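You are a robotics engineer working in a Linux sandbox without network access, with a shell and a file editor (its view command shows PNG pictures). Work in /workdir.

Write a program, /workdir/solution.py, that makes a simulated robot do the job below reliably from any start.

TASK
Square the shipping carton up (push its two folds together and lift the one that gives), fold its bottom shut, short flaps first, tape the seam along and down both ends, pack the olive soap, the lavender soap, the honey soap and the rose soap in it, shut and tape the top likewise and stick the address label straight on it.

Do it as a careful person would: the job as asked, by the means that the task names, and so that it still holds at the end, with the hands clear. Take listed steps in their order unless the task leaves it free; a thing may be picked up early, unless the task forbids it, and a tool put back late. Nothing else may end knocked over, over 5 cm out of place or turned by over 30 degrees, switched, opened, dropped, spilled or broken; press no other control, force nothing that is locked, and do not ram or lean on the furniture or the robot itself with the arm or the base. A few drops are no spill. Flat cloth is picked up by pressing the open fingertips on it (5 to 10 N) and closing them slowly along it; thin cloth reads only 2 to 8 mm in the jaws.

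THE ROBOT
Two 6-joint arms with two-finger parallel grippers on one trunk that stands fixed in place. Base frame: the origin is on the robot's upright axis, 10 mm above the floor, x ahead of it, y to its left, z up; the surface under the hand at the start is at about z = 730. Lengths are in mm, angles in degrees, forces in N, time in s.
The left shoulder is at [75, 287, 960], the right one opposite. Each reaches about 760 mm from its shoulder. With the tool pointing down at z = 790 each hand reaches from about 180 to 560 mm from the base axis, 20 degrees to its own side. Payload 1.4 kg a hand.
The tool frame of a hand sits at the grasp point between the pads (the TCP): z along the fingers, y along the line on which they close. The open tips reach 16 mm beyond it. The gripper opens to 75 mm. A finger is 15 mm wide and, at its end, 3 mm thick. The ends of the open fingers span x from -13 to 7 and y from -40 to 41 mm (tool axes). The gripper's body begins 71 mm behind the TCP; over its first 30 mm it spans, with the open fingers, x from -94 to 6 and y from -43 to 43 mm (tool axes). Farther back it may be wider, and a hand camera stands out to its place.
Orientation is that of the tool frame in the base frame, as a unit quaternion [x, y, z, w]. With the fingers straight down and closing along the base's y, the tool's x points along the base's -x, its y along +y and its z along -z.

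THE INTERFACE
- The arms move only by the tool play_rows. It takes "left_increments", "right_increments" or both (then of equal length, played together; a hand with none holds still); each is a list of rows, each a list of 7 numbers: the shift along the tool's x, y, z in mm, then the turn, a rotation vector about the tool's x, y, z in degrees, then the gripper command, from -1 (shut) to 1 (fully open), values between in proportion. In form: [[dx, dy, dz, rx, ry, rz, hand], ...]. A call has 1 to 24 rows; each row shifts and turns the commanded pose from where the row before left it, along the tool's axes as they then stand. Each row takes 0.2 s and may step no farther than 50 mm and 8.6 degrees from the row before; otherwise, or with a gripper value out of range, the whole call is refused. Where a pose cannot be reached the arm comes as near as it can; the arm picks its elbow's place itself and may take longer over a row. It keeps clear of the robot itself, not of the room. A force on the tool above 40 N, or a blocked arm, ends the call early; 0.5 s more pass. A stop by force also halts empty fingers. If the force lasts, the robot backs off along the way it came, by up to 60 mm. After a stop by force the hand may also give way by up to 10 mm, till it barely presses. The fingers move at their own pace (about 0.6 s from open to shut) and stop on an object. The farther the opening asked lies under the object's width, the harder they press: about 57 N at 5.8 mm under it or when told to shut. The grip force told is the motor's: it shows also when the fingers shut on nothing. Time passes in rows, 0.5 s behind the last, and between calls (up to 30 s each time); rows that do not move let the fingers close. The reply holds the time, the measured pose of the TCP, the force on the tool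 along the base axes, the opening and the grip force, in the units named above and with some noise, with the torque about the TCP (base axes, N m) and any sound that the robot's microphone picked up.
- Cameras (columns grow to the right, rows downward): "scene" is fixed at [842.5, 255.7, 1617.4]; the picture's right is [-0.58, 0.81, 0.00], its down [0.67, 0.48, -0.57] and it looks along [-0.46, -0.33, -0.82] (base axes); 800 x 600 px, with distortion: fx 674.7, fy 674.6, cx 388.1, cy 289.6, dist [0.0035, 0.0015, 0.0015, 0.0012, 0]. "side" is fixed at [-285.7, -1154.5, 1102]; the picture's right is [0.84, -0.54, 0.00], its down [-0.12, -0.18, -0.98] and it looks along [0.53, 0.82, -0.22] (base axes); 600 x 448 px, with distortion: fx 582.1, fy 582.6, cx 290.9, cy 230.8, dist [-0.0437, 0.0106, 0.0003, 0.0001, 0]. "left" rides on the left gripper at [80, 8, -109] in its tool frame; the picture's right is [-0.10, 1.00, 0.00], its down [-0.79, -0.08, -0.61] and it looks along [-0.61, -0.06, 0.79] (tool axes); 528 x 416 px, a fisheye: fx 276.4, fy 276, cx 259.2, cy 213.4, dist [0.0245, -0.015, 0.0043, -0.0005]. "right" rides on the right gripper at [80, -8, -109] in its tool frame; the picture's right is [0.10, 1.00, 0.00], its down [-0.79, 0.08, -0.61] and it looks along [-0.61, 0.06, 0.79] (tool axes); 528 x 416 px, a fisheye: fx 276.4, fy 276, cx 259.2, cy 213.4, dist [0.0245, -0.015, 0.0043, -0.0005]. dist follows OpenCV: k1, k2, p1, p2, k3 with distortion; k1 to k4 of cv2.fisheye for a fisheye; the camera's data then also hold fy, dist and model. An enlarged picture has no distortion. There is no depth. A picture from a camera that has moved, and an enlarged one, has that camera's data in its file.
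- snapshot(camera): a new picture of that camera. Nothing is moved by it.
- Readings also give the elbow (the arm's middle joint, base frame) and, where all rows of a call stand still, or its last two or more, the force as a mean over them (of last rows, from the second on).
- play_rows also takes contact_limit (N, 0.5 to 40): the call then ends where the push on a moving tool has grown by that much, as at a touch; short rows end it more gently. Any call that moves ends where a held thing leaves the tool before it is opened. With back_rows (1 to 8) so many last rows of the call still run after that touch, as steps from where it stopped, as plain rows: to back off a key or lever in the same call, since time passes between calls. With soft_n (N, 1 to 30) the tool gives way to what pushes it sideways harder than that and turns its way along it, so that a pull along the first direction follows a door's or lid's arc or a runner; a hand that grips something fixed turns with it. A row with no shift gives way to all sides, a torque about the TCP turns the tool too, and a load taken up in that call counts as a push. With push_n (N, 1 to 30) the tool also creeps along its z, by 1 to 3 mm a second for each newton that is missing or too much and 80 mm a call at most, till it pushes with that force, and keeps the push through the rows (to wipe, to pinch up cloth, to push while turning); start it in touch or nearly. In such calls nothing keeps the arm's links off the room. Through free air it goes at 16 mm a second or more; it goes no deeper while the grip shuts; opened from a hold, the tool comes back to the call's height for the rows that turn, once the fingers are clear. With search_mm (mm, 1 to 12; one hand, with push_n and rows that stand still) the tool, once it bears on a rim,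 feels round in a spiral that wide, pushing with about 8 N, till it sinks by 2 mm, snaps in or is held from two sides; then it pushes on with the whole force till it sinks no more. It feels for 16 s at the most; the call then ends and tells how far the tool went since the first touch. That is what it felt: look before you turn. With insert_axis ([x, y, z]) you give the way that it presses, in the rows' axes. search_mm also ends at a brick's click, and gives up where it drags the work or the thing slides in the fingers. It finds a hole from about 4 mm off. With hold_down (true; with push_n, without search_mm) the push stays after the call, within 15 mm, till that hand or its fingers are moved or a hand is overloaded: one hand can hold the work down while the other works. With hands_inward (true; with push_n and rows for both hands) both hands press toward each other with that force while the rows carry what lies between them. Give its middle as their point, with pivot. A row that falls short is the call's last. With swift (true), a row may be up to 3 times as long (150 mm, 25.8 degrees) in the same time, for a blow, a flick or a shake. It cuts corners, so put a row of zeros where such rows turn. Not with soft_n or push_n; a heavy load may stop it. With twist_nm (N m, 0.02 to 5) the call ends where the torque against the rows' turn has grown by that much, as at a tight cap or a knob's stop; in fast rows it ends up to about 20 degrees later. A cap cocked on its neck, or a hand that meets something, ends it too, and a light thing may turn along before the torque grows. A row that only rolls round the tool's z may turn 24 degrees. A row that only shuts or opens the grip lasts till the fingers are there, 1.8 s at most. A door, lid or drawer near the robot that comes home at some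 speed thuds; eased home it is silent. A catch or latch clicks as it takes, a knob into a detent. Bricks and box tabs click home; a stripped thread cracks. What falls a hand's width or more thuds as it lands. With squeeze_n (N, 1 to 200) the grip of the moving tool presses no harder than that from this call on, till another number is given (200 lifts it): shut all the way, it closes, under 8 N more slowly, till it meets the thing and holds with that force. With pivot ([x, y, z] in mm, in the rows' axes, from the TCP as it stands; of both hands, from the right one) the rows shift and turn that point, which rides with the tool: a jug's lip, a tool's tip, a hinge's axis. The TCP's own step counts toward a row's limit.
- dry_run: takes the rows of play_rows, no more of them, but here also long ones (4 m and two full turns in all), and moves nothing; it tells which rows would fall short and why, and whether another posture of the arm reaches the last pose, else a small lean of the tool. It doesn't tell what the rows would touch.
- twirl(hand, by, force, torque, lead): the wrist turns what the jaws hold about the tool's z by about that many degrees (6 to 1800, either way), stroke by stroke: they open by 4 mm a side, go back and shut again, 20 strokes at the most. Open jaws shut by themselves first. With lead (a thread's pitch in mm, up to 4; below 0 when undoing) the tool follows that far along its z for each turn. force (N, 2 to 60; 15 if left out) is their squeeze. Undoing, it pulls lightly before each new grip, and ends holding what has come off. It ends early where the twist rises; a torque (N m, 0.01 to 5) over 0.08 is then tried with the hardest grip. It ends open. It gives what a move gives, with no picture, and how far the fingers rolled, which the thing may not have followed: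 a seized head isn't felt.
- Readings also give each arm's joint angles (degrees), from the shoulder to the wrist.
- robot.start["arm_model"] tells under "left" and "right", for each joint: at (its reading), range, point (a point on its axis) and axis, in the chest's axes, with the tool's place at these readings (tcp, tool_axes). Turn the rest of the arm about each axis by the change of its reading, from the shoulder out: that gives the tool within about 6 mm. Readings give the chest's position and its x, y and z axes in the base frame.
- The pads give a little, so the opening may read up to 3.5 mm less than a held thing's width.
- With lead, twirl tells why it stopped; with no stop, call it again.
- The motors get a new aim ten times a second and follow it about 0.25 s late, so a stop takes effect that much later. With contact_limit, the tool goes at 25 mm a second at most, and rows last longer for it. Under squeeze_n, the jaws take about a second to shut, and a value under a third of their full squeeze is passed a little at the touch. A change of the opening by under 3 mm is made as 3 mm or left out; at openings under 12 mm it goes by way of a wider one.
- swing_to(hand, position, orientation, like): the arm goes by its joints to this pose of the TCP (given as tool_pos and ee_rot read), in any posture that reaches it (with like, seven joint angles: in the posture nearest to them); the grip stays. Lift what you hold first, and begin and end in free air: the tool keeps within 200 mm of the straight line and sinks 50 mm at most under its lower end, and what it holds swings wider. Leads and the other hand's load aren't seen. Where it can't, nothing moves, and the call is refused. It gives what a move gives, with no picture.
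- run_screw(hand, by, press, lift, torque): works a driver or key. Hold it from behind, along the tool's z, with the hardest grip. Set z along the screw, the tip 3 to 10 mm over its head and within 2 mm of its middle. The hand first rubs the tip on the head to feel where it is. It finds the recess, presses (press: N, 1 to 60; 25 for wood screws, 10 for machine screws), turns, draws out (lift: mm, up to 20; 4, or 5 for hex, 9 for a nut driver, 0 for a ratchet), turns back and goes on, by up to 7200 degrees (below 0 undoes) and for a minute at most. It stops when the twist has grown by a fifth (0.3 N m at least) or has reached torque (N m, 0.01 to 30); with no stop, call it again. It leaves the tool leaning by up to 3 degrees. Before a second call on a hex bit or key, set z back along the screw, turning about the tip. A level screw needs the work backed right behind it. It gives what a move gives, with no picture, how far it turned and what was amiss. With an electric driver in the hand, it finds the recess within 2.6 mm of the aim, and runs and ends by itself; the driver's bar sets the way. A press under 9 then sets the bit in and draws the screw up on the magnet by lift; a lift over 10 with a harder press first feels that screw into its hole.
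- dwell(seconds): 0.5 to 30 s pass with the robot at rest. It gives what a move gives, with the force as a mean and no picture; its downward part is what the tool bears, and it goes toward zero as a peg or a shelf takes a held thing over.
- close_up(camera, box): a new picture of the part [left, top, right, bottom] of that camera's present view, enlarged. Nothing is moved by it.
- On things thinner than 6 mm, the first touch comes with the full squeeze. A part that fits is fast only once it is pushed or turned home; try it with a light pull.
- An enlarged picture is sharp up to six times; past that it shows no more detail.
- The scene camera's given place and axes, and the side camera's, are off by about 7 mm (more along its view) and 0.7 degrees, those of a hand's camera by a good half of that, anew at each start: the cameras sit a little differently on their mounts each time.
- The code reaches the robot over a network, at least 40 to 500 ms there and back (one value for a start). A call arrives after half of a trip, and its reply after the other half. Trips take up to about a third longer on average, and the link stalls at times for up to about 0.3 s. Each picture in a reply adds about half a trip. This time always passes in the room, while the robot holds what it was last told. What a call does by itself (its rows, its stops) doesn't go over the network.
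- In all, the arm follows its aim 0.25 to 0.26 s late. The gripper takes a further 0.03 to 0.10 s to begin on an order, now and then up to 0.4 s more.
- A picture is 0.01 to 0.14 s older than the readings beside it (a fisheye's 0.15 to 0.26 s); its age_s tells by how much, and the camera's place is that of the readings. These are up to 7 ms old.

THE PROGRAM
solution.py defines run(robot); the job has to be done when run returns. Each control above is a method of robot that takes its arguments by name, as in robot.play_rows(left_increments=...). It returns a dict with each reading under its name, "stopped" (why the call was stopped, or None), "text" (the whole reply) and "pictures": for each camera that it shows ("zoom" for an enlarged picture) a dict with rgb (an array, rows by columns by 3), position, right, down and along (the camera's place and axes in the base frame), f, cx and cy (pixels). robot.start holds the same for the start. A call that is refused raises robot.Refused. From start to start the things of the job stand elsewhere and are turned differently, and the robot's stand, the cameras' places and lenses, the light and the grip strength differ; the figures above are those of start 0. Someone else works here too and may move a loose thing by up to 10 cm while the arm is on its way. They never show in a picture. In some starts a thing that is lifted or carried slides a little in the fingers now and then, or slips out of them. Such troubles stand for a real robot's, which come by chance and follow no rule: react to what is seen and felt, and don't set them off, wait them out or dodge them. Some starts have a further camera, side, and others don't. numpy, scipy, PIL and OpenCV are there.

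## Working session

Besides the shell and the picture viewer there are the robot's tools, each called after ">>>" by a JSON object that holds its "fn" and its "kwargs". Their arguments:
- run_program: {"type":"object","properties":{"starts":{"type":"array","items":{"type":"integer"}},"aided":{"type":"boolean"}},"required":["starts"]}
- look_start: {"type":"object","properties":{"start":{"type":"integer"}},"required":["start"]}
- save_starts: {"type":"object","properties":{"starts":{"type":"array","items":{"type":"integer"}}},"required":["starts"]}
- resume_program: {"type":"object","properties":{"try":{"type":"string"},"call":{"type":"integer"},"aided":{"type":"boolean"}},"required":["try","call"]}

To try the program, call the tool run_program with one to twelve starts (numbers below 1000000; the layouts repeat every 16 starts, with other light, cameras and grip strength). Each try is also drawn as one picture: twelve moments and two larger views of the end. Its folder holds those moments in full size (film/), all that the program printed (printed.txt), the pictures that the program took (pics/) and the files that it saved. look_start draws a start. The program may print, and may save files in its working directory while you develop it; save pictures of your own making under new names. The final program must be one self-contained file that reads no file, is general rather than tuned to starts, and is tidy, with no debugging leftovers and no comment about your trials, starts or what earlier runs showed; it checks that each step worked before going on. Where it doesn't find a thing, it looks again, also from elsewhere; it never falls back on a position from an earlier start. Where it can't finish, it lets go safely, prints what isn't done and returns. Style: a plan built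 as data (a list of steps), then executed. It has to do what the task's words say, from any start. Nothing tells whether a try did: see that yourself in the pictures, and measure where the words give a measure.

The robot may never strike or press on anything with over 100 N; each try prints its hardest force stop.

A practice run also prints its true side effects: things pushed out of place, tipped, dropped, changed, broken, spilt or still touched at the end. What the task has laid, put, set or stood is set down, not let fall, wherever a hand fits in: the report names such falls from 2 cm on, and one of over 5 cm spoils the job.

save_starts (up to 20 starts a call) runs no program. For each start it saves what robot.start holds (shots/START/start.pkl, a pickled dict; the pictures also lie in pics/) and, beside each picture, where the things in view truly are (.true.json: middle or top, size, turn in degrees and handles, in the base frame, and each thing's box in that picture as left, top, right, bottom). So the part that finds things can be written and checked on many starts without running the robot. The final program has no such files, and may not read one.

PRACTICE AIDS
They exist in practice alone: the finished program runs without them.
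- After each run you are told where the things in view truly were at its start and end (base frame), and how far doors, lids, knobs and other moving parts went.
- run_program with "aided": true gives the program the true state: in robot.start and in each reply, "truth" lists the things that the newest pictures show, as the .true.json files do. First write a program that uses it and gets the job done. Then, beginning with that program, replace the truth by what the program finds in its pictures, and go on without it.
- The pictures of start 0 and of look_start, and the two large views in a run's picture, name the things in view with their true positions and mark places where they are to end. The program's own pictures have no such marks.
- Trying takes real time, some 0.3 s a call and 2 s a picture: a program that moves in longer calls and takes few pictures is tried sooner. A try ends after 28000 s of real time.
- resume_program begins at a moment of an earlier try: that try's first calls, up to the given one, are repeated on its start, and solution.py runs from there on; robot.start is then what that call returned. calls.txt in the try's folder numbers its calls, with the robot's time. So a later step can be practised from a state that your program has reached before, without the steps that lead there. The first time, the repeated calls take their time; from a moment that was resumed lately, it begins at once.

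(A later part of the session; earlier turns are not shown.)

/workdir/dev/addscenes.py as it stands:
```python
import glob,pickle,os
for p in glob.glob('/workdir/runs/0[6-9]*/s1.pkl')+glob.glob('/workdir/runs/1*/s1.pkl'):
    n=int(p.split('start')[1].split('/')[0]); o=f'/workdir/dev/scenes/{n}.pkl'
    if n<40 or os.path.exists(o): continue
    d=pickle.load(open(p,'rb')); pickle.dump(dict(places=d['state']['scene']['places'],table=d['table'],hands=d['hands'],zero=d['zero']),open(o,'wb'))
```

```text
truly, at the start (base frame, mm): shipping carton middle [401.0, -272.0, 744.0], turned -91.0 degrees; olive soap middle [611.0, -16.0, 758.0], turned 19.0 degrees; shipping carton inside top [361.0, -271.0, 820.0], turned -91.0 degrees; lavender soap middle [478.0, 59.0, 758.0], turned -28.0 degrees; honey soap middle [386.0, 126.0, 758.0], turned -104.0 degrees; rose soap middle [430.0, -64.0, 758.0], turned -99.0 degrees; address label middle [609.0, -186.0, 817.0], turned -88.0 degrees; shipping carton left bottom flap middle [322.0, -235.0, 750.0], turned to 0.0 degrees (shut 90.0, open 0.0); shipping carton front bottom flap middle [317.0, -270.0, 744.0], turned to 0.0 degrees (shut 90.0, open 0.0); shipping carton left wall middle [402.0, -237.0, 750.0], turned to 2.0 degrees (shut 90.0, open 0.0); shipping carton left top flap middle [482.0, -239.0, 750.0], turned to 0.0 degrees (shut 90.0, open 0.0); shipping carton front top flap middle [485.0, -274.0, 744.0], turned to 0.0 degrees (shut 90.0, open 0.0); shipping carton back bottom flap middle [314.0, -420.0, 753.0], turned to 0.0 degrees (shut 90.0, open 0.0); shipping carton back wall middle [397.0, -422.0, 753.0], turned to 178.0 degrees (shut 90.0, open 0.0); shipping carton right bottom flap middle [317.0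, -455.0, 746.0], turned to -0.0 degrees (shut 90.0, open 0.0); shipping carton right wall middle [397.0, -457.0, 746.0], turned to 2.0 degrees (shut 90.0, open 0.0)
truly, at the end (base frame, mm): shipping carton middle [401.0, -272.0, 744.0], turned -91.0 degrees; olive soap middle [436.0, 235.0, 758.0], turned 70.0 degrees; shipping carton inside top [361.0, -271.0, 820.0], turned -91.0 degrees; lavender soap middle [536.0, 215.0, 758.0], turned 70.0 degrees; honey soap middle [596.0, 116.0, 758.0], turned -30.0 degrees; rose soap middle [508.0, -3.0, 758.0], turned -82.0 degrees; address label middle [609.0, -186.0, 817.0], turned -88.0 degrees; shipping carton left bottom flap middle [322.0, -235.0, 750.0], turned to 0.0 degrees (shut 90.0, open 0.0); shipping carton front bottom flap middle [317.0, -270.0, 744.0], turned to 0.0 degrees (shut 90.0, open 0.0); shipping carton left wall middle [402.0, -237.0, 750.0], turned to 2.0 degrees (shut 90.0, open 0.0); shipping carton back bottom flap middle [314.0, -420.0, 753.0], turned to 0.0 degrees (shut 90.0, open 0.0); shipping carton back wall middle [397.0, -422.0, 753.0], turned to 178.0 degrees (shut 90.0, open 0.0); shipping carton right bottom flap middle [317.0, -455.0, 746.0], turned to -0.0 degrees (shut 90.0, open 0.0); shipping carton left top flap middle [482.0, -239.0, 750.0], turned to 0.0 degrees (shut 90.0, open 0.0); shipping carton right wall middle [397.0, -457.0, 746.0], turned to 2.0 degrees (shut 90.0, open 0.0); shipping carton front top flap middle [485.0, -274.0, 744.0], turned to 0.0 degrees (shut 90.0, open 0.0)
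truly, parts that move: shipping carton left bottom flap turns from 90 (shut) to 0 (open) degrees: 0 at the start, 0 to 0 on the way, 0 at the end; shipping carton front bottom flap turns from 90 (shut) to 0 (open) degrees: 0 at the start, 0 to 0 on the way, 0 at the end; shipping carton left wall turns from 90 (shut) to 0 (open) degrees: 2 at the start, 2 to 2 on the way, 2 at the end; shipping carton left top flap turns from 90 (shut) to 0 (open) degrees: 0 at the start, 0 to 0 on the way, 0 at the end; shipping carton front top flap turns from 90 (shut) to 0 (open) degrees: 0 at the start, 0 to 0 on the way, 0 at the end; shipping carton back bottom flap turns from 90 (shut) to 0 (open) degrees: 0 at the start, 0 to 0 on the way, 0 at the end; shipping carton back wall turns from 90 (shut) to 0 (open) degrees: 178 at the start, 178 to 178 on the way, 178 at the end; shipping carton right bottom flap turns from 90 (shut) to 0 (open) degrees: -0 at the start, -0 to -0 on the way, -0 at the end
Could not move the soaps out of the way: stopped in row 6 (left hand): the held thing left the tool; the commanded pose is now the measured one
Could not move the soaps out of the way: no hand can move the honey
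Could not move the soaps out of the way: no hand can move the honey
Could not move the soaps out of the way: no hand can move the honey

start 134: the program ran to its end; ended at 1477 s after 708 calls; force stops 0; side effects: none; picture: runs/085_start134/film.png
truly, at the start (base frame, mm): shipping carton middle [485.0, -192.0, 740.0], turned -54.0 degrees; olive soap middle [400.0, 18.0, 754.0], turned 35.0 degrees; shipping carton inside top [453.0, -216.0, 816.0], turned -54.0 degrees; lavender soap middle [531.0, 22.0, 754.0], turned -22.0 degrees; honey soap middle [545.0, 196.0, 754.0], turned -164.0 degrees; rose soap middle [573.0, 100.0, 754.0], turned -12.0 degrees; address label middle [650.0, -15.0, 813.0], turned -88.0 degrees; shipping carton left bottom flap middle [400.0, -211.0, 746.0], turned to 0.0 degrees (shut 90.0, open 0.0); shipping carton left wall middle [464.0, -164.0, 746.0], turned to 2.0 degrees (shut 90.0, open 0.0); shipping carton front bottom flap middle [418.0, -242.0, 740.0], turned to 0.0 degrees (shut 90.0, open 0.0); shipping carton left top flap middle [529.0, -117.0, 746.0], turned to 0.0 degrees (shut 90.0, open 0.0); shipping carton front top flap middle [553.0, -143.0, 740.0], turned to 0.0 degrees (shut 90.0, open 0.0); shipping carton back bottom flap middle [506.0, -363.0, 749.0], turned to 0.0 degrees (shut 90.0, open 0.0); shipping carton back wall middle [574.0, -313.0, 749.0], turned to 178.0 degrees (shut 90.0, open 0.0); shipping carton right bottom flap middle [530.0, -389.0, 742.0], turned to -0.0 degrees (shut 90.0, open 0.0); shipping carton back top flap middle [641.0, -264.0, 749.0], turned to 0.0 degrees (shut 90.0, open 0.0)
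truly, at the end (base frame, mm): shipping carton middle [513.0, -159.0, 785.0], turned -53.0 degrees; olive soap middle [497.0, -239.0, 762.0], turned -56.0 degrees; shipping carton inside top [452.0, -206.0, 746.0], turned -53.0 degrees; lavender soap middle [427.0, -160.0, 762.0], turned 128.0 degrees; honey soap middle [488.0, -253.0, 795.0], turned -53.0 degrees; rose soap middle [422.0, -168.0, 795.0], turned 128.0 degrees; address label middle [427.0, -219.0, 833.0], turned -143.0 degrees; shipping carton back top flap middle [425.0, -234.0, 831.0], turned to 90.2 degrees (shut 90.0, open 0.0); shipping carton back wall middle [395.0, -257.0, 785.0], turned to 92.6 degrees (shut 90.0, open 0.0); shipping carton left top flap middle [410.0, -149.0, 827.0], turned to 89.9 degrees (shut 90.0, open 0.0); shipping carton right top flap middle [497.0, -268.0, 827.0], turned to 89.9 degrees (shut 90.0, open 0.0); shipping carton front top flap middle [482.0, -182.0, 831.0], turned to 90.3 degrees (shut 90.0, open 0.0); shipping carton left wall middle [386.0, -119.0, 785.0], turned to 87.4 degrees (shut 90.0, open 0.0); shipping carton back bottom flap middle [425.0, -234.0, 740.0], turned to 90.0 degrees (shut 90.0, open 0.0); shipping carton right wall middle [521.0, -297.0, 785.0], turned to 87.4 degrees (shut 90.0, open 0.0); shipping carton left bottom flap middle [410.0, -149.0, 743.0], turned to 89.7 degrees (shut 90.0, open 0.0)
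truly, parts that move: shipping carton left bottom flap turns from 90 (shut) to 0 (open) degrees: 0 at the start, 0 to 119.6 on the way, 89.7 at the end; shipping carton left wall turns from 90 (shut) to 0 (open) degrees: 2 at the start, 2 to 135 on the way, 87.4 at the end; shipping carton front bottom flap turns from 90 (shut) to 0 (open) degrees: 0 at the start, -2 to 90.3 on the way, 90 at the end; shipping carton left top flap turns from 90 (shut) to 0 (open) degrees: 0 at the start, 0 to 101.1 on the way, 89.9 at the end; shipping carton front top flap turns from 90 (shut) to 0 (open) degrees: 0 at the start, -1.5 to 90.3 on the way, 90.3 at the end; shipping carton back bottom flap turns from 90 (shut) to 0 (open) degrees: 0 at the start, -3.9 to 90.3 on the way, 90 at the end; shipping carton back wall turns from 90 (shut) to 0 (open) degrees: 178 at the start, 45 to 178 on the way, 92.6 at the end; shipping carton right bottom flap turns from 90 (shut) to 0 (open) degrees: -0 at the start, -0.1 to 124.8 on the way, 89.7 at the end

start 135: the program ran to its end; ended at 573 s after 353 calls; force stops 0; side effects: none; picture: runs/085_start135/film.png
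truly, at the start (base frame, mm): shipping carton middle [412.0, -76.0, 735.0], turned -89.0 degrees; olive soap middle [323.0, 152.0, 750.0], turned 177.0 degrees; shipping carton inside top [372.0, -76.0, 812.0], turned -89.0 degrees; lavender soap middle [348.0, 287.0, 750.0], turned -26.0 degrees; honey soap middle [444.0, 115.0, 750.0], turned -3.0 degrees; rose soap middle [493.0, 283.0, 750.0], turned -161.0 degrees; address label middle [551.0, 151.0, 808.0], turned -89.0 degrees; shipping carton left bottom flap middle [331.0, -42.0, 741.0], turned to 0.0 degrees (shut 90.0, open 0.0); shipping carton front bottom flap middle [328.0, -77.0, 735.0], turned to 0.0 degrees (shut 90.0, open 0.0); shipping carton left wall middle [411.0, -41.0, 741.0], turned to 2.0 degrees (shut 90.0, open 0.0); shipping carton back bottom flap middle [330.0, -227.0, 744.0], turned to 0.0 degrees (shut 90.0, open 0.0); label feeder middle [589.0, 152.0, 771.0], turned -89.0 degrees; shipping carton left top flap middle [491.0, -39.0, 741.0], turned to 0.0 degrees (shut 90.0, open 0.0); shipping carton front top flap middle [496.0, -74.0, 735.0], turned to 0.0 degrees (shut 90.0, open 0.0); shipping carton back wall middle [414.0, -226.0, 744.0], turned to 178.0 degrees (shut 90.0, open 0.0); shipping carton right bottom flap middle [335.0, -262.0, 738.0], turned to -0.0 degrees (shut 90.0, open 0.0)
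truly, at the end (base frame, mm): shipping carton middle [392.0, 30.0, 735.0], turned -111.0 degrees; olive soap middle [336.0, 198.0, 750.0], turned 161.0 degrees; shipping carton inside top [354.0, 44.0, 812.0], turned -111.0 degrees; lavender soap middle [348.0, 287.0, 750.0], turned -26.0 degrees; honey soap middle [432.0, 382.0, 750.0], turned -48.0 degrees; rose soap middle [493.0, 283.0, 750.0], turned -161.0 degrees; address label middle [552.0, 153.0, 808.0], turned -90.0 degrees; shipping carton right wall middle [337.0, -116.0, 796.0], turned to 53.3 degrees (shut 90.0, open 0.0); shipping carton right top flap middle [412.0, -144.0, 796.0], turned to 0.0 degrees (shut 90.0, open 0.0); shipping carton back wall middle [360.0, -54.0, 859.0], turned to 126.7 degrees (shut 90.0, open 0.0); shipping carton left bottom flap middle [340.0, 120.0, 798.0], turned to 1.5 degrees (shut 90.0, open 0.0); shipping carton back top flap middle [439.0, -83.0, 858.0], turned to 1.3 degrees (shut 90.0, open 0.0); shipping carton right bottom flap middle [262.0, -88.0, 796.0], turned to -0.0 degrees (shut 90.0, open 0.0); shipping carton back bottom flap middle [282.0, -24.0, 859.0], turned to 0.0 degrees (shut 90.0, open 0.0); shipping carton left wall middle [415.0, 92.0, 798.0], turned to 53.3 degrees (shut 90.0, open 0.0); red tape gun middle [472.0, -466.0, 762.0], turned 11.0 degrees
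truly, parts that move: shipping carton left bottom flap turns from 90 (shut) to 0 (open) degrees: 0 at the start, 0 to 1.7 on the way, 1.5 at the end; shipping carton front bottom flap turns from 90 (shut) to 0 (open) degrees: 0 at the start, 0 to 0.2 on the way, 0.2 at the end; shipping carton left wall turns from 90 (shut) to 0 (open) degrees: 2 at the start, 2 to 135 on the way, 53.3 at the end; shipping carton back bottom flap turns from 90 (shut) to 0 (open) degrees: 0 at the start, 0 to 0 on the way, 0 at the end; shipping carton left top flap turns from 90 (shut) to 0 (open) degrees: 0 at the start, 0 to 3.3 on the way, 1 at the end; shipping carton front top flap turns from 90 (shut) to 0 (open) degrees: 0 at the start, 0 to 1.2 on the way, 0.6 at the end; shipping carton back wall turns from 90 (shut) to 0 (open) degrees: 178 at the start, 45 to 178 on the way, 126.7 at the end; shipping carton right bottom flap turns from 90 (shut) to 0 (open) degrees: -0 at the start, -0 to -0 on the way, -0 at the end
Could not stand the carton bottom up: the carton does not follow the hands
Could not stand the carton bottom up: the carton does not follow the hands
Could not stand the carton bottom up: the carton does not follow the hands
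Could not stand the carton bottom up: the carton does not follow the hands

start 136: the program ran to its end; ended at 1448 s after 830 calls; force stops 0; side effects: none; picture: runs/085_start136/film.png
truly, at the start (base frame, mm): shipping carton middle [393.0, -225.0, 747.0], turned -97.0 degrees; olive soap middle [328.0, -25.0, 761.0], turned -4.0 degrees; shipping carton inside top [354.0, -220.0, 823.0], turned -97.0 degrees; lavender soap middle [314.0, 105.0, 761.0], turned 53.0 degrees; honey soap middle [452.0, -41.0, 761.0], turned -11.0 degrees; rose soap middle [459.0, 60.0, 761.0], turned -23.0 degrees; address label middle [564.0, -20.0, 820.0], turned -97.0 degrees; shipping carton left bottom flap middle [318.0, -180.0, 753.0], turned to 0.0 degrees (shut 90.0, open 0.0); shipping carton front bottom flap middle [310.0, -214.0, 747.0], turned to 0.0 degrees (shut 90.0, open 0.0); shipping carton left wall middle [397.0, -190.0, 753.0], turned to 2.0 degrees (shut 90.0, open 0.0); shipping carton back bottom flap middle [291.0, -363.0, 756.0], turned to 0.0 degrees (shut 90.0, open 0.0); shipping carton back wall middle [374.0, -374.0, 756.0], turned to 178.0 degrees (shut 90.0, open 0.0); shipping carton left top flap middle [477.0, -201.0, 753.0], turned to 0.0 degrees (shut 90.0, open 0.0); shipping carton front top flap middle [476.0, -236.0, 747.0], turned to 0.0 degrees (shut 90.0, open 0.0); shipping carton right bottom flap middle [290.0, -398.0, 749.0], turned to -0.0 degrees (shut 90.0, open 0.0); shipping carton right wall middle [369.0, -409.0, 749.0], turned to 2.0 degrees (shut 90.0, open 0.0)
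truly, at the end (base frame, mm): shipping carton middle [491.0, -244.0, 792.0], turned -83.0 degrees; olive soap middle [432.0, -307.0, 769.0], turned 92.0 degrees; shipping carton inside top [415.0, -254.0, 753.0], turned -83.0 degrees; lavender soap middle [426.0, -202.0, 769.0], turned 96.0 degrees; honey soap middle [435.0, -312.0, 802.0], turned 101.0 degrees; rose soap middle [422.0, -212.0, 802.0], turned 97.0 degrees; address label middle [371.0, -233.0, 840.0], turned -172.0 degrees; shipping carton back top flap middle [378.0, -265.0, 838.0], turned to 90.2 degrees (shut 90.0, open 0.0); shipping carton right top flap middle [423.0, -330.0, 834.0], turned to 89.9 degrees (shut 90.0, open 0.0); shipping carton back wall middle [340.0, -270.0, 792.0], turned to 92.5 degrees (shut 90.0, open 0.0); shipping carton front top flap middle [453.0, -249.0, 838.0], turned to 90.2 degrees (shut 90.0, open 0.0); shipping carton left top flap middle [408.0, -184.0, 834.0], turned to 89.9 degrees (shut 90.0, open 0.0); shipping carton right wall middle [429.0, -368.0, 792.0], turned to 87.5 degrees (shut 90.0, open 0.0); shipping carton back bottom flap middle [378.0, -265.0, 747.0], turned to 90.0 degrees (shut 90.0, open 0.0); shipping carton left wall middle [402.0, -146.0, 792.0], turned to 87.5 degrees (shut 90.0, open 0.0); shipping carton right bottom flap middle [423.0, -330.0, 750.0], turned to 89.7 degrees (shut 90.0, open 0.0)
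truly, parts that move: shipping carton left bottom flap turns from 90 (shut) to 0 (open) degrees: 0 at the start, 0 to 125.2 on the way, 89.7 at the end; shipping carton front bottom flap turns from 90 (shut) to 0 (open) degrees: 0 at the start, -1.7 to 90.3 on the way, 90 at the end; shipping carton left wall turns from 90 (shut) to 0 (open) degrees: 2 at the start, 2 to 134.2 on the way, 87.5 at the end; shipping carton back bottom flap turns from 90 (shut) to 0 (open) degrees: 0 at the start, -4.5 to 90.3 on the way, 90 at the end; shipping carton back wall turns from 90 (shut) to 0 (open) degrees: 178 at the start, 45.8 to 178 on the way, 92.5 at the end; shipping carton left top flap turns from 90 (shut) to 0 (open) degrees: 0 at the start, 0 to 101 on the way, 89.9 at the end; shipping carton front top flap turns from 90 (shut) to 0 (open) degrees: 0 at the start, -1.5 to 90.3 on the way, 90.2 at the end; shipping carton right bottom flap turns from 90 (shut) to 0 (open) degrees: -0 at the start, -0 to 125.1 on the way, 89.7 at the end
Could not pack soap 2 of 4: stopped in row 1 (left hand): the held thing left the tool; the commanded pose is now the measured one
Could not tape the top: stopped in row 9 (right hand): the held thing left the tool; the commanded pose is now the measured one

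start 137: the program ran to its end; ended at 612 s after 318 calls; force stops 0; side effects: none; picture: runs/085_start137/film.png
truly, at the start (base frame, mm): shipping carton middle [466.0, 47.0, 750.0], turned -77.0 degrees; olive soap middle [471.0, 233.0, 764.0], turned -67.0 degrees; shipping carton inside top [427.0, 37.0, 826.0], turned -77.0 degrees; lavender soap middle [287.0, 339.0, 764.0], turned -73.0 degrees; honey soap middle [432.0, 400.0, 764.0], turned 10.0 degrees; rose soap middle [332.0, 203.0, 764.0], turned -107.0 degrees; address label middle [553.0, 299.0, 823.0], turned -77.0 degrees; shipping carton left bottom flap middle [380.0, 62.0, 756.0], turned to 0.0 degrees (shut 90.0, open 0.0); shipping carton front bottom flap middle [384.0, 27.0, 750.0], turned to 0.0 degrees (shut 90.0, open 0.0); shipping carton left wall middle [458.0, 81.0, 756.0], turned to 2.0 degrees (shut 90.0, open 0.0); shipping carton back bottom flap middle [419.0, -119.0, 759.0], turned to 0.0 degrees (shut 90.0, open 0.0); label feeder middle [590.0, 308.0, 785.0], turned -77.0 degrees; shipping carton right bottom flap middle [431.0, -152.0, 752.0], turned to -0.0 degrees (shut 90.0, open 0.0); shipping carton back wall middle [501.0, -99.0, 759.0], turned to 178.0 degrees (shut 90.0, open 0.0); shipping carton left top flap middle [536.0, 99.0, 756.0], turned to 0.0 degrees (shut 90.0, open 0.0); shipping carton front top flap middle [548.0, 66.0, 750.0], turned to 0.0 degrees (shut 90.0, open 0.0)
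truly, at the end (base frame, mm): shipping carton middle [430.0, -165.0, 869.0], turned -51.0 degrees; olive soap middle [535.0, 479.0, 764.0], turned 128.0 degrees; shipping carton inside top [490.0, -117.0, 909.0], turned -51.0 degrees; lavender soap middle [287.0, 339.0, 764.0], turned -73.0 degrees; honey soap middle [432.0, 400.0, 764.0], turned 10.0 degrees; rose soap middle [332.0, 203.0, 764.0], turned -107.0 degrees; address label middle [553.0, 299.0, 823.0], turned -77.0 degrees; shipping carton front bottom flap middle [460.0, -141.0, 915.0], turned to 90.3 degrees (shut 90.0, open 0.0); shipping carton right bottom flap middle [540.0, -176.0, 911.0], turned to 90.0 degrees (shut 90.0, open 0.0); shipping carton left bottom flap middle [445.0, -63.0, 911.0], turned to 90.0 degrees (shut 90.0, open 0.0); shipping carton front top flap middle [431.0, -165.0, 786.0], turned to 0.6 degrees (shut 90.0, open 0.0); shipping carton right wall middle [562.0, -207.0, 869.0], turned to 87.4 degrees (shut 90.0, open 0.0); shipping carton back bottom flap middle [525.0, -98.0, 915.0], turned to 90.3 degrees (shut 90.0, open 0.0); shipping carton left wall middle [423.0, -32.0, 869.0], turned to 87.4 degrees (shut 90.0, open 0.0); red tape gun middle [521.0, -429.0, 777.0], turned 44.0 degrees; shipping carton right top flap middle [562.0, -207.0, 789.0], turned to -0.0 degrees (shut 90.0, open 0.0)
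truly, parts that move: shipping carton left bottom flap turns from 90 (shut) to 0 (open) degrees: 0 at the start, 0 to 120.8 on the way, 90 at the end; shipping carton front bottom flap turns from 90 (shut) to 0 (open) degrees: 0 at the start, -2.1 to 90.3 on the way, 90.3 at the end; shipping carton left wall turns from 90 (shut) to 0 (open) degrees: 2 at the start, 2 to 135 on the way, 87.4 at the end; shipping carton back bottom flap turns from 90 (shut) to 0 (open) degrees: 0 at the start, -4.1 to 90.3 on the way, 90.3 at the end; shipping carton right bottom flap turns from 90 (shut) to 0 (open) degrees: -0 at the start, -0 to 122.7 on the way, 90 at the end; shipping carton back wall turns from 90 (shut) to 0 (open) degrees: 178 at the start, 45 to 178 on the way, 92.6 at the end; shipping carton left top flap turns from 90 (shut) to 0 (open) degrees: 0 at the start, 0 to 5.7 on the way, 1.3 at the end; shipping carton front top flap turns from 90 (shut) to 0 (open) degrees: 0 at the start, -1.5 to 1.5 on the way, 0.6 at the end
Could not roll the carton onto its side: no clear way leads the right hand to the carton's end
Could not roll the carton onto its side: no clear way leads the right hand to the carton's end
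Could not roll the carton onto its side: no clear way leads the right hand to the carton's end
Could not roll the carton onto its side: no clear way leads the right hand to the carton's end

start 141: the program ran to its end; ended at 1315 s after 696 calls; force stops 0; side effects: none; picture: runs/085_start141/film.png
truly, at the start (base frame, mm): shipping carton middle [392.0, -241.0, 747.0], turned -9.0 degrees; olive soap middle [334.0, -3.0, 762.0], turned -22.0 degrees; shipping carton inside top [386.0, -280.0, 824.0], turned -9.0 degrees; lavender soap middle [289.0, 152.0, 762.0], turned -20.0 degrees; honey soap middle [448.0, -3.0, 762.0], turned -97.0 degrees; rose soap middle [529.0, 157.0, 762.0], turned 97.0 degrees; address label middle [555.0, -39.0, 820.0], turned -71.0 degrees; shipping carton left wall middle [358.0, -236.0, 753.0], turned to 2.0 degrees (shut 90.0, open 0.0); shipping carton left bottom flap middle [345.0, -315.0, 753.0], turned to 0.0 degrees (shut 90.0, open 0.0); shipping carton left top flap middle [370.0, -157.0, 753.0], turned to 0.0 degrees (shut 90.0, open 0.0); shipping carton front bottom flap middle [379.0, -324.0, 747.0], turned to 0.0 degrees (shut 90.0, open 0.0); shipping carton front top flap middle [406.0, -159.0, 747.0], turned to 0.0 degrees (shut 90.0, open 0.0); shipping carton back wall middle [540.0, -265.0, 756.0], turned to 178.0 degrees (shut 90.0, open 0.0); label feeder middle [591.0, -27.0, 783.0], turned -71.0 degrees; shipping carton back bottom flap middle [527.0, -348.0, 756.0], turned to 0.0 degrees (shut 90.0, open 0.0); shipping carton back top flap middle [554.0, -182.0, 756.0], turned to 0.0 degrees (shut 90.0, open 0.0)
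truly, at the end (base frame, mm): shipping carton middle [410.0, 139.0, 792.0], turned -79.0 degrees; olive soap middle [355.0, 70.0, 769.0], turned 99.0 degrees; shipping carton inside top [335.0, 124.0, 753.0], turned -79.0 degrees; lavender soap middle [339.0, 177.0, 769.0], turned -78.0 degrees; honey soap middle [364.0, 68.0, 802.0], turned 104.0 degrees; rose soap middle [342.0, 174.0, 802.0], turned -78.0 degrees; address label middle [378.0, 107.0, 840.0], turned 10.0 degrees; shipping carton left top flap middle [323.0, 194.0, 834.0], turned to 89.9 degrees (shut 90.0, open 0.0); shipping carton left wall middle [314.0, 231.0, 793.0], turned to 87.4 degrees (shut 90.0, open 0.0); shipping carton front top flap middle [373.0, 132.0, 838.0], turned to 90.2 degrees (shut 90.0, open 0.0); shipping carton back top flap middle [298.0, 111.0, 838.0], turned to 90.2 degrees (shut 90.0, open 0.0); shipping carton left bottom flap middle [323.0, 194.0, 751.0], turned to 89.7 degrees (shut 90.0, open 0.0); shipping carton back wall middle [261.0, 103.0, 793.0], turned to 92.6 degrees (shut 90.0, open 0.0); shipping carton right top flap middle [348.0, 49.0, 834.0], turned to 89.9 degrees (shut 90.0, open 0.0); shipping carton front bottom flap middle [373.0, 132.0, 747.0], turned to 90.0 degrees (shut 90.0, open 0.0); shipping carton back bottom flap middle [298.0, 111.0, 747.0], turned to 90.0 degrees (shut 90.0, open 0.0)
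truly, parts that move: shipping carton left wall turns from 90 (shut) to 0 (open) degrees: 2 at the start, 2 to 134.5 on the way, 87.4 at the end; shipping carton left bottom flap turns from 90 (shut) to 0 (open) degrees: 0 at the start, 0 to 114.9 on the way, 89.7 at the end; shipping carton left top flap turns from 90 (shut) to 0 (open) degrees: 0 at the start, 0 to 101 on the way, 89.9 at the end; shipping carton front bottom flap turns from 90 (shut) to 0 (open) degrees: 0 at the start, -2 to 90.3 on the way, 90 at the end; shipping carton front top flap turns from 90 (shut) to 0 (open) degrees: 0 at the start, -1.4 to 90.3 on the way, 90.2 at the end; shipping carton back wall turns from 90 (shut) to 0 (open) degrees: 178 at the start, 45.5 to 178 on the way, 92.6 at the end; shipping carton back bottom flap turns from 90 (shut) to 0 (open) degrees: 0 at the start, -3.6 to 90.3 on the way, 90 at the end; shipping carton back top flap turns from 90 (shut) to 0 (open) degrees: 0 at the start, -2 to 90.3 on the way, 90.2 at the end

start 142: the program ran to its end; ended at 1415 s after 692 calls; force stops 0; side effects: none; picture: runs/085_start142/film.png
truly, at the start (base frame, mm): shipping carton middle [494.0, -123.0, 744.0], turned -72.0 degrees; olive soap middle [399.0, 35.0, 759.0], turned -161.0 degrees; shipping carton inside top [456.0, -135.0, 821.0], turned -72.0 degrees; lavender soap middle [402.0, 225.0, 759.0], turned 18.0 degrees; honey soap middle [543.0, 87.0, 759.0], turned 28.0 degrees; rose soap middle [531.0, 189.0, 759.0], turned -90.0 degrees; address label middle [598.0, 263.0, 817.0], turned -77.0 degrees; shipping carton left bottom flap middle [407.0, -114.0, 751.0], turned to 0.0 degrees (shut 90.0, open 0.0);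 shipping carton front bottom flap middle [414.0, -149.0, 744.0], turned to 0.0 degrees (shut 90.0, open 0.0); shipping carton left wall middle [483.0, -89.0, 751.0], turned to 2.0 degrees (shut 90.0, open 0.0); shipping carton back bottom flap middle [460.0, -291.0, 753.0], turned to 0.0 degrees (shut 90.0, open 0.0); shipping carton left top flap middle [559.0, -65.0, 751.0], turned to 0.0 degrees (shut 90.0, open 0.0); shipping carton front top flap middle [573.0, -97.0, 744.0], turned to 0.0 degrees (shut 90.0, open 0.0); shipping carton right bottom flap middle [474.0, -324.0, 747.0], turned to -0.0 degrees (shut 90.0, open 0.0); shipping carton back wall middle [540.0, -266.0, 753.0], turned to 178.0 degrees (shut 90.0, open 0.0); shipping carton right wall middle [550.0, -299.0, 747.0], turned to 2.0 degrees (shut 90.0, open 0.0)
truly, at the end (base frame, mm): shipping carton middle [547.0, -92.0, 790.0], turned -52.0 degrees; olive soap middle [530.0, -174.0, 766.0], turned 127.0 degrees; shipping carton inside top [487.0, -140.0, 750.0], turned -52.0 degrees; lavender soap middle [457.0, -95.0, 766.0], turned -50.0 degrees; honey soap middle [524.0, -185.0, 799.0], turned -53.0 degrees; rose soap middle [456.0, -102.0, 799.0], turned -51.0 degrees; address label middle [441.0, -143.0, 837.0], turned -142.0 degrees; shipping carton back top flap middle [457.0, -165.0, 835.0], turned to 90.2 degrees (shut 90.0, open 0.0); shipping carton back wall middle [427.0, -188.0, 790.0], turned to 90.6 degrees (shut 90.0, open 0.0); shipping carton right top flap middle [532.0, -198.0, 832.0], turned to 89.9 degrees (shut 90.0, open 0.0); shipping carton left top flap middle [442.0, -82.0, 832.0], turned to 89.9 degrees (shut 90.0, open 0.0); shipping carton front top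 flap middle [517.0, -116.0, 835.0], turned to 90.2 degrees (shut 90.0, open 0.0); shipping carton back bottom flap middle [457.0, -165.0, 744.0], turned to 90.0 degrees (shut 90.0, open 0.0); shipping carton right wall middle [556.0, -228.0, 790.0], turned to 89.4 degrees (shut 90.0, open 0.0); shipping carton left wall middle [418.0, -52.0, 790.0], turned to 89.4 degrees (shut 90.0, open 0.0); shipping carton right bottom flap middle [532.0, -198.0, 748.0], turned to 89.7 degrees (shut 90.0, open 0.0)
truly, parts that move: shipping carton left bottom flap turns from 90 (shut) to 0 (open) degrees: 0 at the start, 0 to 119.5 on the way, 89.7 at the end; shipping carton front bottom flap turns from 90 (shut) to 0 (open) degrees: 0 at the start, -1.9 to 90.3 on the way, 90 at the end; shipping carton left wall turns from 90 (shut) to 0 (open) degrees: 2 at the start, 2 to 135 on the way, 89.4 at the end; shipping carton back bottom flap turns from 90 (shut) to 0 (open) degrees: 0 at the start, -3.7 to 90.3 on the way, 90 at the end; shipping carton left top flap turns from 90 (shut) to 0 (open) degrees: 0 at the start, 0 to 101 on the way, 89.9 at the end; shipping carton front top flap turns from 90 (shut) to 0 (open) degrees: 0 at the start, -2 to 90.3 on the way, 90.2 at the end; shipping carton right bottom flap turns from 90 (shut) to 0 (open) degrees: -0 at the start, -0 to 126.2 on the way, 89.7 at the end; shipping carton back wall turns from 90 (shut) to 0 (open) degrees: 178 at the start, 45 to 178 on the way, 90.6 at the end
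```

```bash
cd /workdir; python3 dev/addscenes.py >/dev/null 2>&1; for s in 128 129 130 131 132 134 135 136 137 141 142; do echo "== $s"; grep "site s" runs/085_start$s/log.txt | tr '\n' '|'; echo; awk '/^#5 /,/^#8 /' runs/085_start$s/log.txt | grep -v "lift\|pressed" | head -12 | cut -c1-150; done
```

```text
== 128
  site shut 430,-200 -52 d 2|  site square 410,-160 -72 d 9|  site stand 410,-180 -104 d 2|
#5 [95] 168s square the carton up
[118] bent |r 394,-132,884 e0,3,5 1d F0,0,3 M-6,2,3 w74.9
  [125] carton l 406,-150,-74 d -10,2,-1 a 86 true [82.8] q 86/2
#6 [126] 221s stand the carton bottom up
[132] clasp |l 435,-73,871 e-1,3,0 1d F-2,5,1 M3,1,-1 w0.0 |r 385,-290,867 e5,-6,-1 2d F0,-5,-2 M18,-5,-2 w0.0
  [139] carton r 391,-105,-93 d -68,-37,11 a 55 true [53.9] q 89/1
  [143] carton l 390,-102,-93 d -2,0,0 a 54 true [53.9] q 89/2
[149] clasp |l 436,-75,876 e0,1,5 1d F-3,2,0 M2,-1,1 w0.0 |r 400,-290,878 e-1,0,-1 1d F0,1,-1 M2,0,-2 w0.0
  [156] carton r 396,-62,-84 d -111,-43,20 a 46 true [45.8] q 87/1
  [160] carton l 396,-62,-84 d 0,0,0 a 46 true [50.4] q 87/1
[166] clasp |l 448,-80,881 e1,-2,4 1d F-4,2,0 M0,-7,4 w0.0 |r 401,-290,879 e-1,0,0 1d F2,-2,0 M-3,6,3 w0.0
  [173] carton r 395,-36,-77 d -136,-49,27 a 42 true [43.5] q 79/0
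== 129
  site shut 430,-220 -55 d 8|  site square 425,-140 -88 d 0|  site stand 425,-240 -104 d 4|
#5 [146] 239s square the carton up
[168] bent |r 428,-118,873 e1,2,4 1d F-2,0,2 M-6,3,-2 w74.9
  [175] carton l 427,-140,-91 d -8,2,-1 a 86 true [83.9] q 87/1
#6 [176] 288s stand the carton bottom up
[183] pinched |l 385,-117,957 e-2,0,1 1d F0,1,0 M-6,-7,3 w2.5
  [191] carton l 366,-144,-91 d 4,9,0 a 0,0,0,0 true -0,0,0,0 sh 81/80 q 76/4
#7 [192] 317s bring the carton before the hands
[198] towed |l 330,-213,981 e-4,2,-1 1d F-3,5,-3 M-2,9,-2 w2.5
  [206] carton l 432,-221,-56 d 2,1,-1 a 0,0,-3,0 true -0,0,0,-0 sh 79/80 q 79/3
#8 [207] 339s fold the first short bottom flap
== 130
  site shut 480,-160 -52 d 2|  site square 440,-100 -80 d 1|  site stand 455,-120 -80 d 0|
#5 [128] 220s square the carton up
[150] bent |r 434,-67,875 e-5,3,4 1d F1,0,10 M-29,-3,1 w74.6
  [157] carton l 442,-94,-81 d -4,1,-1 a 89 true [85.9] q 91/2
#6 [158] 274s stand the carton bottom up
[165] pinched |l 396,-77,960 e-2,1,0 1d F0,0,-3 M-8,-7,-1 w2.6
  [172] carton r 412,-101,-83 d 2,5,-1 a 0,0,0,0 true -0,1,0,0 sh 84/82 q 78/1
#7 [173] 303s bring the carton before the hands
[179] towed |l 383,-160,986 e-4,4,-1 0d F-3,4,-3 M-4,9,-5 w2.4
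  [187] carton l 485,-162,-52 d 4,2,0 a 0,0,-3,0 true -0,1,0,-0 sh 82/83 q 78/4
#8 [188] 327s fold the first short bottom flap
== 131
  site shut 450,-180 -52 d 3|  site square 395,-200 -72 d 11|  site stand 380,-200 -112 d 3|
#5 [220] 359s square the carton up
[243] bent |r 382,-169,888 e-1,3,2 1d F-1,0,2 M-5,-1,-4 w74.9
  [250] carton l 394,-193,-71 d -6,0,0 a 88 true [84.5] q 85/2
#6 [251] 412s stand the carton bottom up
[257] clasp |l 417,-104,884 e-2,-3,9 2d F-3,1,2 M-4,1,0 w0.0 |r 339,-304,876 e1,-2,-2 1d F2,-1,-2 M-2,-2,-4 w0.0
  [264] carton r 440,-219,-68 d -6,63,44 a 144 true [41.3] q 77/6
  [267] carton r 400,-66,-84 d -157,21,-16 a 40 true [41.3] q 82/2
  [271] carton l 402,-67,-84 d 2,2,0 a 40 true [49.9] q 76/2
[277] clasp |l 420,-100,879 e1,1,4 1d F-1,1,2 M0,1,7 w0.0 |r 355,-305,886 e-1,3,1 0d F0,0,0 M3,3,-4 w0.0
  [284] carton r 415,-114,-161 d -93,1,-49 a 64 true [41.3] q 35/1
  [288] carton l 404,-88,-158 d 2,-28,3 a 83 true [51.5] q 56/7
[296] pinched |r 366,-56,970 e-2,3,0 1d F1,3,0 M-4,1,-2 w0.0
== 132
  site shut 430,-200 -52 d 2|  site square 380,-100 -64 d 11|  site stand 440,-100 -96 d 2|
#5 [107] 186s square the carton up
[129] bent |r 369,-68,878 e0,3,3 1d F1,1,5 M-12,-5,4 w74.8
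  [136] carton l 376,-94,-68 d -6,1,-1 a 88 true [85.0] q 91/1
#6 [137] 237s stand the carton bottom up
[143] clasp |l 468,6,877 e-1,-1,5 1d F-5,0,2 M2,-1,3 w0.0 |r 439,-207,871 e1,1,-3 0d F2,-1,-2 M3,0,3 w0.0
  [150] carton l 404,-101,-80 d 5,-36,16 a 120 true [52.1] q 80/6
  [154] carton r 440,-156,-67 d 60,26,13 a 125 true [52.1] q 77/8
  [157] carton r 387,-8,-73 d -157,9,-6 a 50 true [52.1] q 84/1
TROUBLE [157] the carton is not to be made out @stand_up>shove_box
  [165] carton r 391,-14,-73 d 7,2,0 a 53 true [52.1] q 81/1
[171] clasp |l 470,6,876 e0,-1,3 0d F-4,0,1 M1,-6,2 w0.0 |r 437,-207,872 e-1,3,-1 1d F3,-2,-3 M-3,2,5 w0.0
  [178] carton r 384,6,-74 d -100,-67,22 a 44 true [44.9] q 89/1
== 134
  site shut 440,-200 -52 d 7|  site square 425,-140 -88 d 0|  site stand 425,-180 -96 d 1|
#5 [143] 297s square the carton up
[165] bent |r 434,-119,879 e-5,2,3 1d F0,0,5 M-10,5,1 w74.9
  [172] carton l 437,-146,-90 d -4,0,0 a 90 true [87.8] q 89/2
#6 [173] 357s stand the carton bottom up
[180] pinched |r 393,-127,963 e-3,-2,0 1d F-2,-2,1 M7,-11,2 w2.7
  [188] carton r 366,-147,-89 d 1,-1,1 a 0,0,0,0 true -0,1,0,0 sh 84/84 q 78/4
#7 [189] 391s bring the carton before the hands
[194] towed |r 371,-242,992 e-3,-2,-2 0d F0,0,-1 M-4,8,-5 w2.7
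  [202] carton r 433,-200,-52 d -4,-5,0 a 0,0,0,0 true -0,1,0,0 sh 83/84 q 79/3
#8 [203] 415s fold the first short bottom flap
== 135
  site shut 480,-160 -52 d 5|  site square 410,-80 -72 d 6|  site stand 410,-80 -96 d 1|
#5 [94] 172s square the carton up
[116] bent |r 393,-51,875 e-4,1,3 1d F-2,-1,6 M-15,-1,2 w74.6
  [123] carton l 402,-79,-74 d -2,1,0 a 88 true [85.7] q 91/2
#6 [124] 225s stand the carton bottom up
[130] clasp |l 439,33,866 e-1,5,-4 1d F-4,5,2 M6,-2,5 w0.0 |r 410,-194,865 e2,-5,-6 2d F3,-6,0 M20,-3,-17 w0.0
  [137] carton l 413,-25,-94 d -55,-3,2 a 60 true [61.1] q 87/2
[143] clasp |l 439,27,871 e0,0,1 1d F-4,-1,1 M-1,5,-2 w0.0 |r 417,-192,868 e0,-1,-3 1d F-1,1,0 M-6,-2,-2 w0.0
  [150] carton r 406,2,-101 d -81,-13,-5 a 52 true [53.4] q 93/1
  [154] carton l 405,0,-101 d 2,0,0 a 52 true [53.4] q 91/2
[160] clasp |l 439,27,869 e0,0,-1 1d F4,0,0 M-5,4,-7 w0.0 |r 417,-193,869 e0,-1,-2 1d F-3,2,1 M-7,0,-1 w0.0
  [167] carton r 405,6,-102 d -85,-14,-6 a 51 true [53.4] q 93/1
  [171] carton l 402,4,-102 d 3,-2,0 a 52 true [53.4] q 90/2
== 136
  site shut 480,-140 -55 d 18 3|  site square 410,-160 -72 d 9|  site stand 395,-200 -104 d 7|
#5 [155] 272s square the carton up
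[178] bent |r 401,-135,887 e2,2,4 1d F0,0,3 M-5,0,3 w74.4
  [185] carton l 411,-153,-73 d -10,2,0 a 87 true [83.5] q 86/2
#6 [186] 324s stand the carton bottom up
[192] clasp |l 438,-83,869 e16,12,-8 6d F0,13,2 M13,-6,8 w0.0 |r 379,-323,864 e12,-19,-11 8d F-1,-12,1 M0,-5,-13 w0.0
  [199] carton l 400,-183,-105 d -17,0,-1 a 82 true [80.2] q 79/2
[207] pinched |r 367,-152,970 e1,0,1 1d F-2,-1,0 M-11,-4,-4 w2.6
  [214] carton l 337,-170,-105 d 4,6,0 a 0,0,0,-2 true 0,-0,-0,0 sh 75/77 q 80/4
#7 [215] 378s bring the carton before the hands
[221] towed |l 380,-128,996 e-1,1,0 1d F-3,4,-3 M-2,6,-4 w2.6
  [229] carton l 483,-145,-56 d 6,0,0 a 0,0,-3,0 true 0,-0,-0,-0 sh 75/78 q 68/4
#8 [230] 404s fold the first short bottom flap
== 137
  site shut 490,-120 -52 d 21 4|  site square 455,0 -104 d 2|  site stand 470,0 -104 d 0|
#5 [96] 189s square the carton up
[118] bent |r 457,23,888 e0,6,6 2d F-3,-2,6 M-16,9,-2 w74.8
  [125] carton l 459,1,-106 d -10,0,0 a 85 true [86.8] q 88/2
#6 [126] 245s stand the carton bottom up
[133] pinched |r 413,-8,972 e-1,1,0 1d F-1,1,-1 M12,-14,-3 w2.7
  [141] carton r 460,-3,-106 d 4,2,0 a -1,0,0,0 true -0,0,0,0 sh 86/86 q 81/3
#7 [142] 278s bring the carton before the hands
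[148] towed |l 394,-124,997 e-3,3,-2 1d F-3,4,-3 M1,6,-2 w2.7
  [156] carton l 492,-126,-52 d 6,-2,0 a 0,0,-3,0 true -0,0,0,-1 sh 86/86 q 72/5
#8 [157] 307s fold the first short bottom flap
== 141
  site shut 430,-200 -52 d 2|  site square 395,-140 -72 d 15|  site stand 425,-280 -112 d 10|
#5 [123] 237s square the carton up
[146] bent |r 383,-114,886 e-3,1,4 1d F0,0,2 M-6,1,2 w75.0
  [153] carton l 396,-137,-73 d -5,-2,-2 a 88 true [85.2] q 84/2
#6 [154] 294s stand the carton bottom up
[160] clasp |l 483,-171,866 e20,12,-9 6d F0,13,1 M7,-8,11 w0.0 |r 385,-395,861 e2,-17,-12 6d F-2,-8,-1 M-4,0,-10 w0.0
  [167] carton r 429,-275,-113 d -6,1,-1 a 86 true [85.3] q 85/2
[175] pinched |r 398,-241,968 e-1,-1,1 1d F-3,0,0 M5,-16,0 w2.5
  [183] carton r 364,-248,-112 d 0,0,0 a 0,0,0,0 true -0,1,0,0 sh 80/82 q 75/4
#7 [184] 357s bring the carton before the hands
[189] towed |r 358,-236,999 e-4,0,0 1d F-2,0,-2 M-1,11,-1 w2.5
  [197] carton r 427,-197,-52 d -4,0,0 a 0,0,0,-1 true -0,1,0,-0 sh 82/82 q 78/3
#8 [198] 379s fold the first short bottom flap
== 142
  site shut 490,-140 -52 d 15|  site square 485,-40 -80 d 11|  site stand 500,-20 -80 d 0|
#5 [144] 294s square the carton up
[167] bent |r 475,-16,884 e-2,3,5 1d F-3,-1,5 M-14,-1,1 w74.8
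  [174] carton l 489,-39,-82 d -6,3,-1 a 89 true [87.4] q 91/2
#6 [175] 354s stand the carton bottom up
[181] pinched |l 444,-19,970 e-2,4,3 1d F-2,1,0 M7,-6,3 w2.6
  [189] carton l 458,-48,-81 d 4,3,0 a 0,0,-1,0 true -0,1,0,0 sh 84/85 q 84/3
#7 [190] 384s bring the carton before the hands
[196] towed |l 392,-140,995 e-4,5,1 1d F-2,4,-3 M-4,7,-5 w2.6
  [204] carton l 490,-136,-52 d -3,2,0 a 0,0,-2,0 true -0,1,0,1 sh 83/85 q 70/5
#8 [205] 411s fold the first short bottom flap
```

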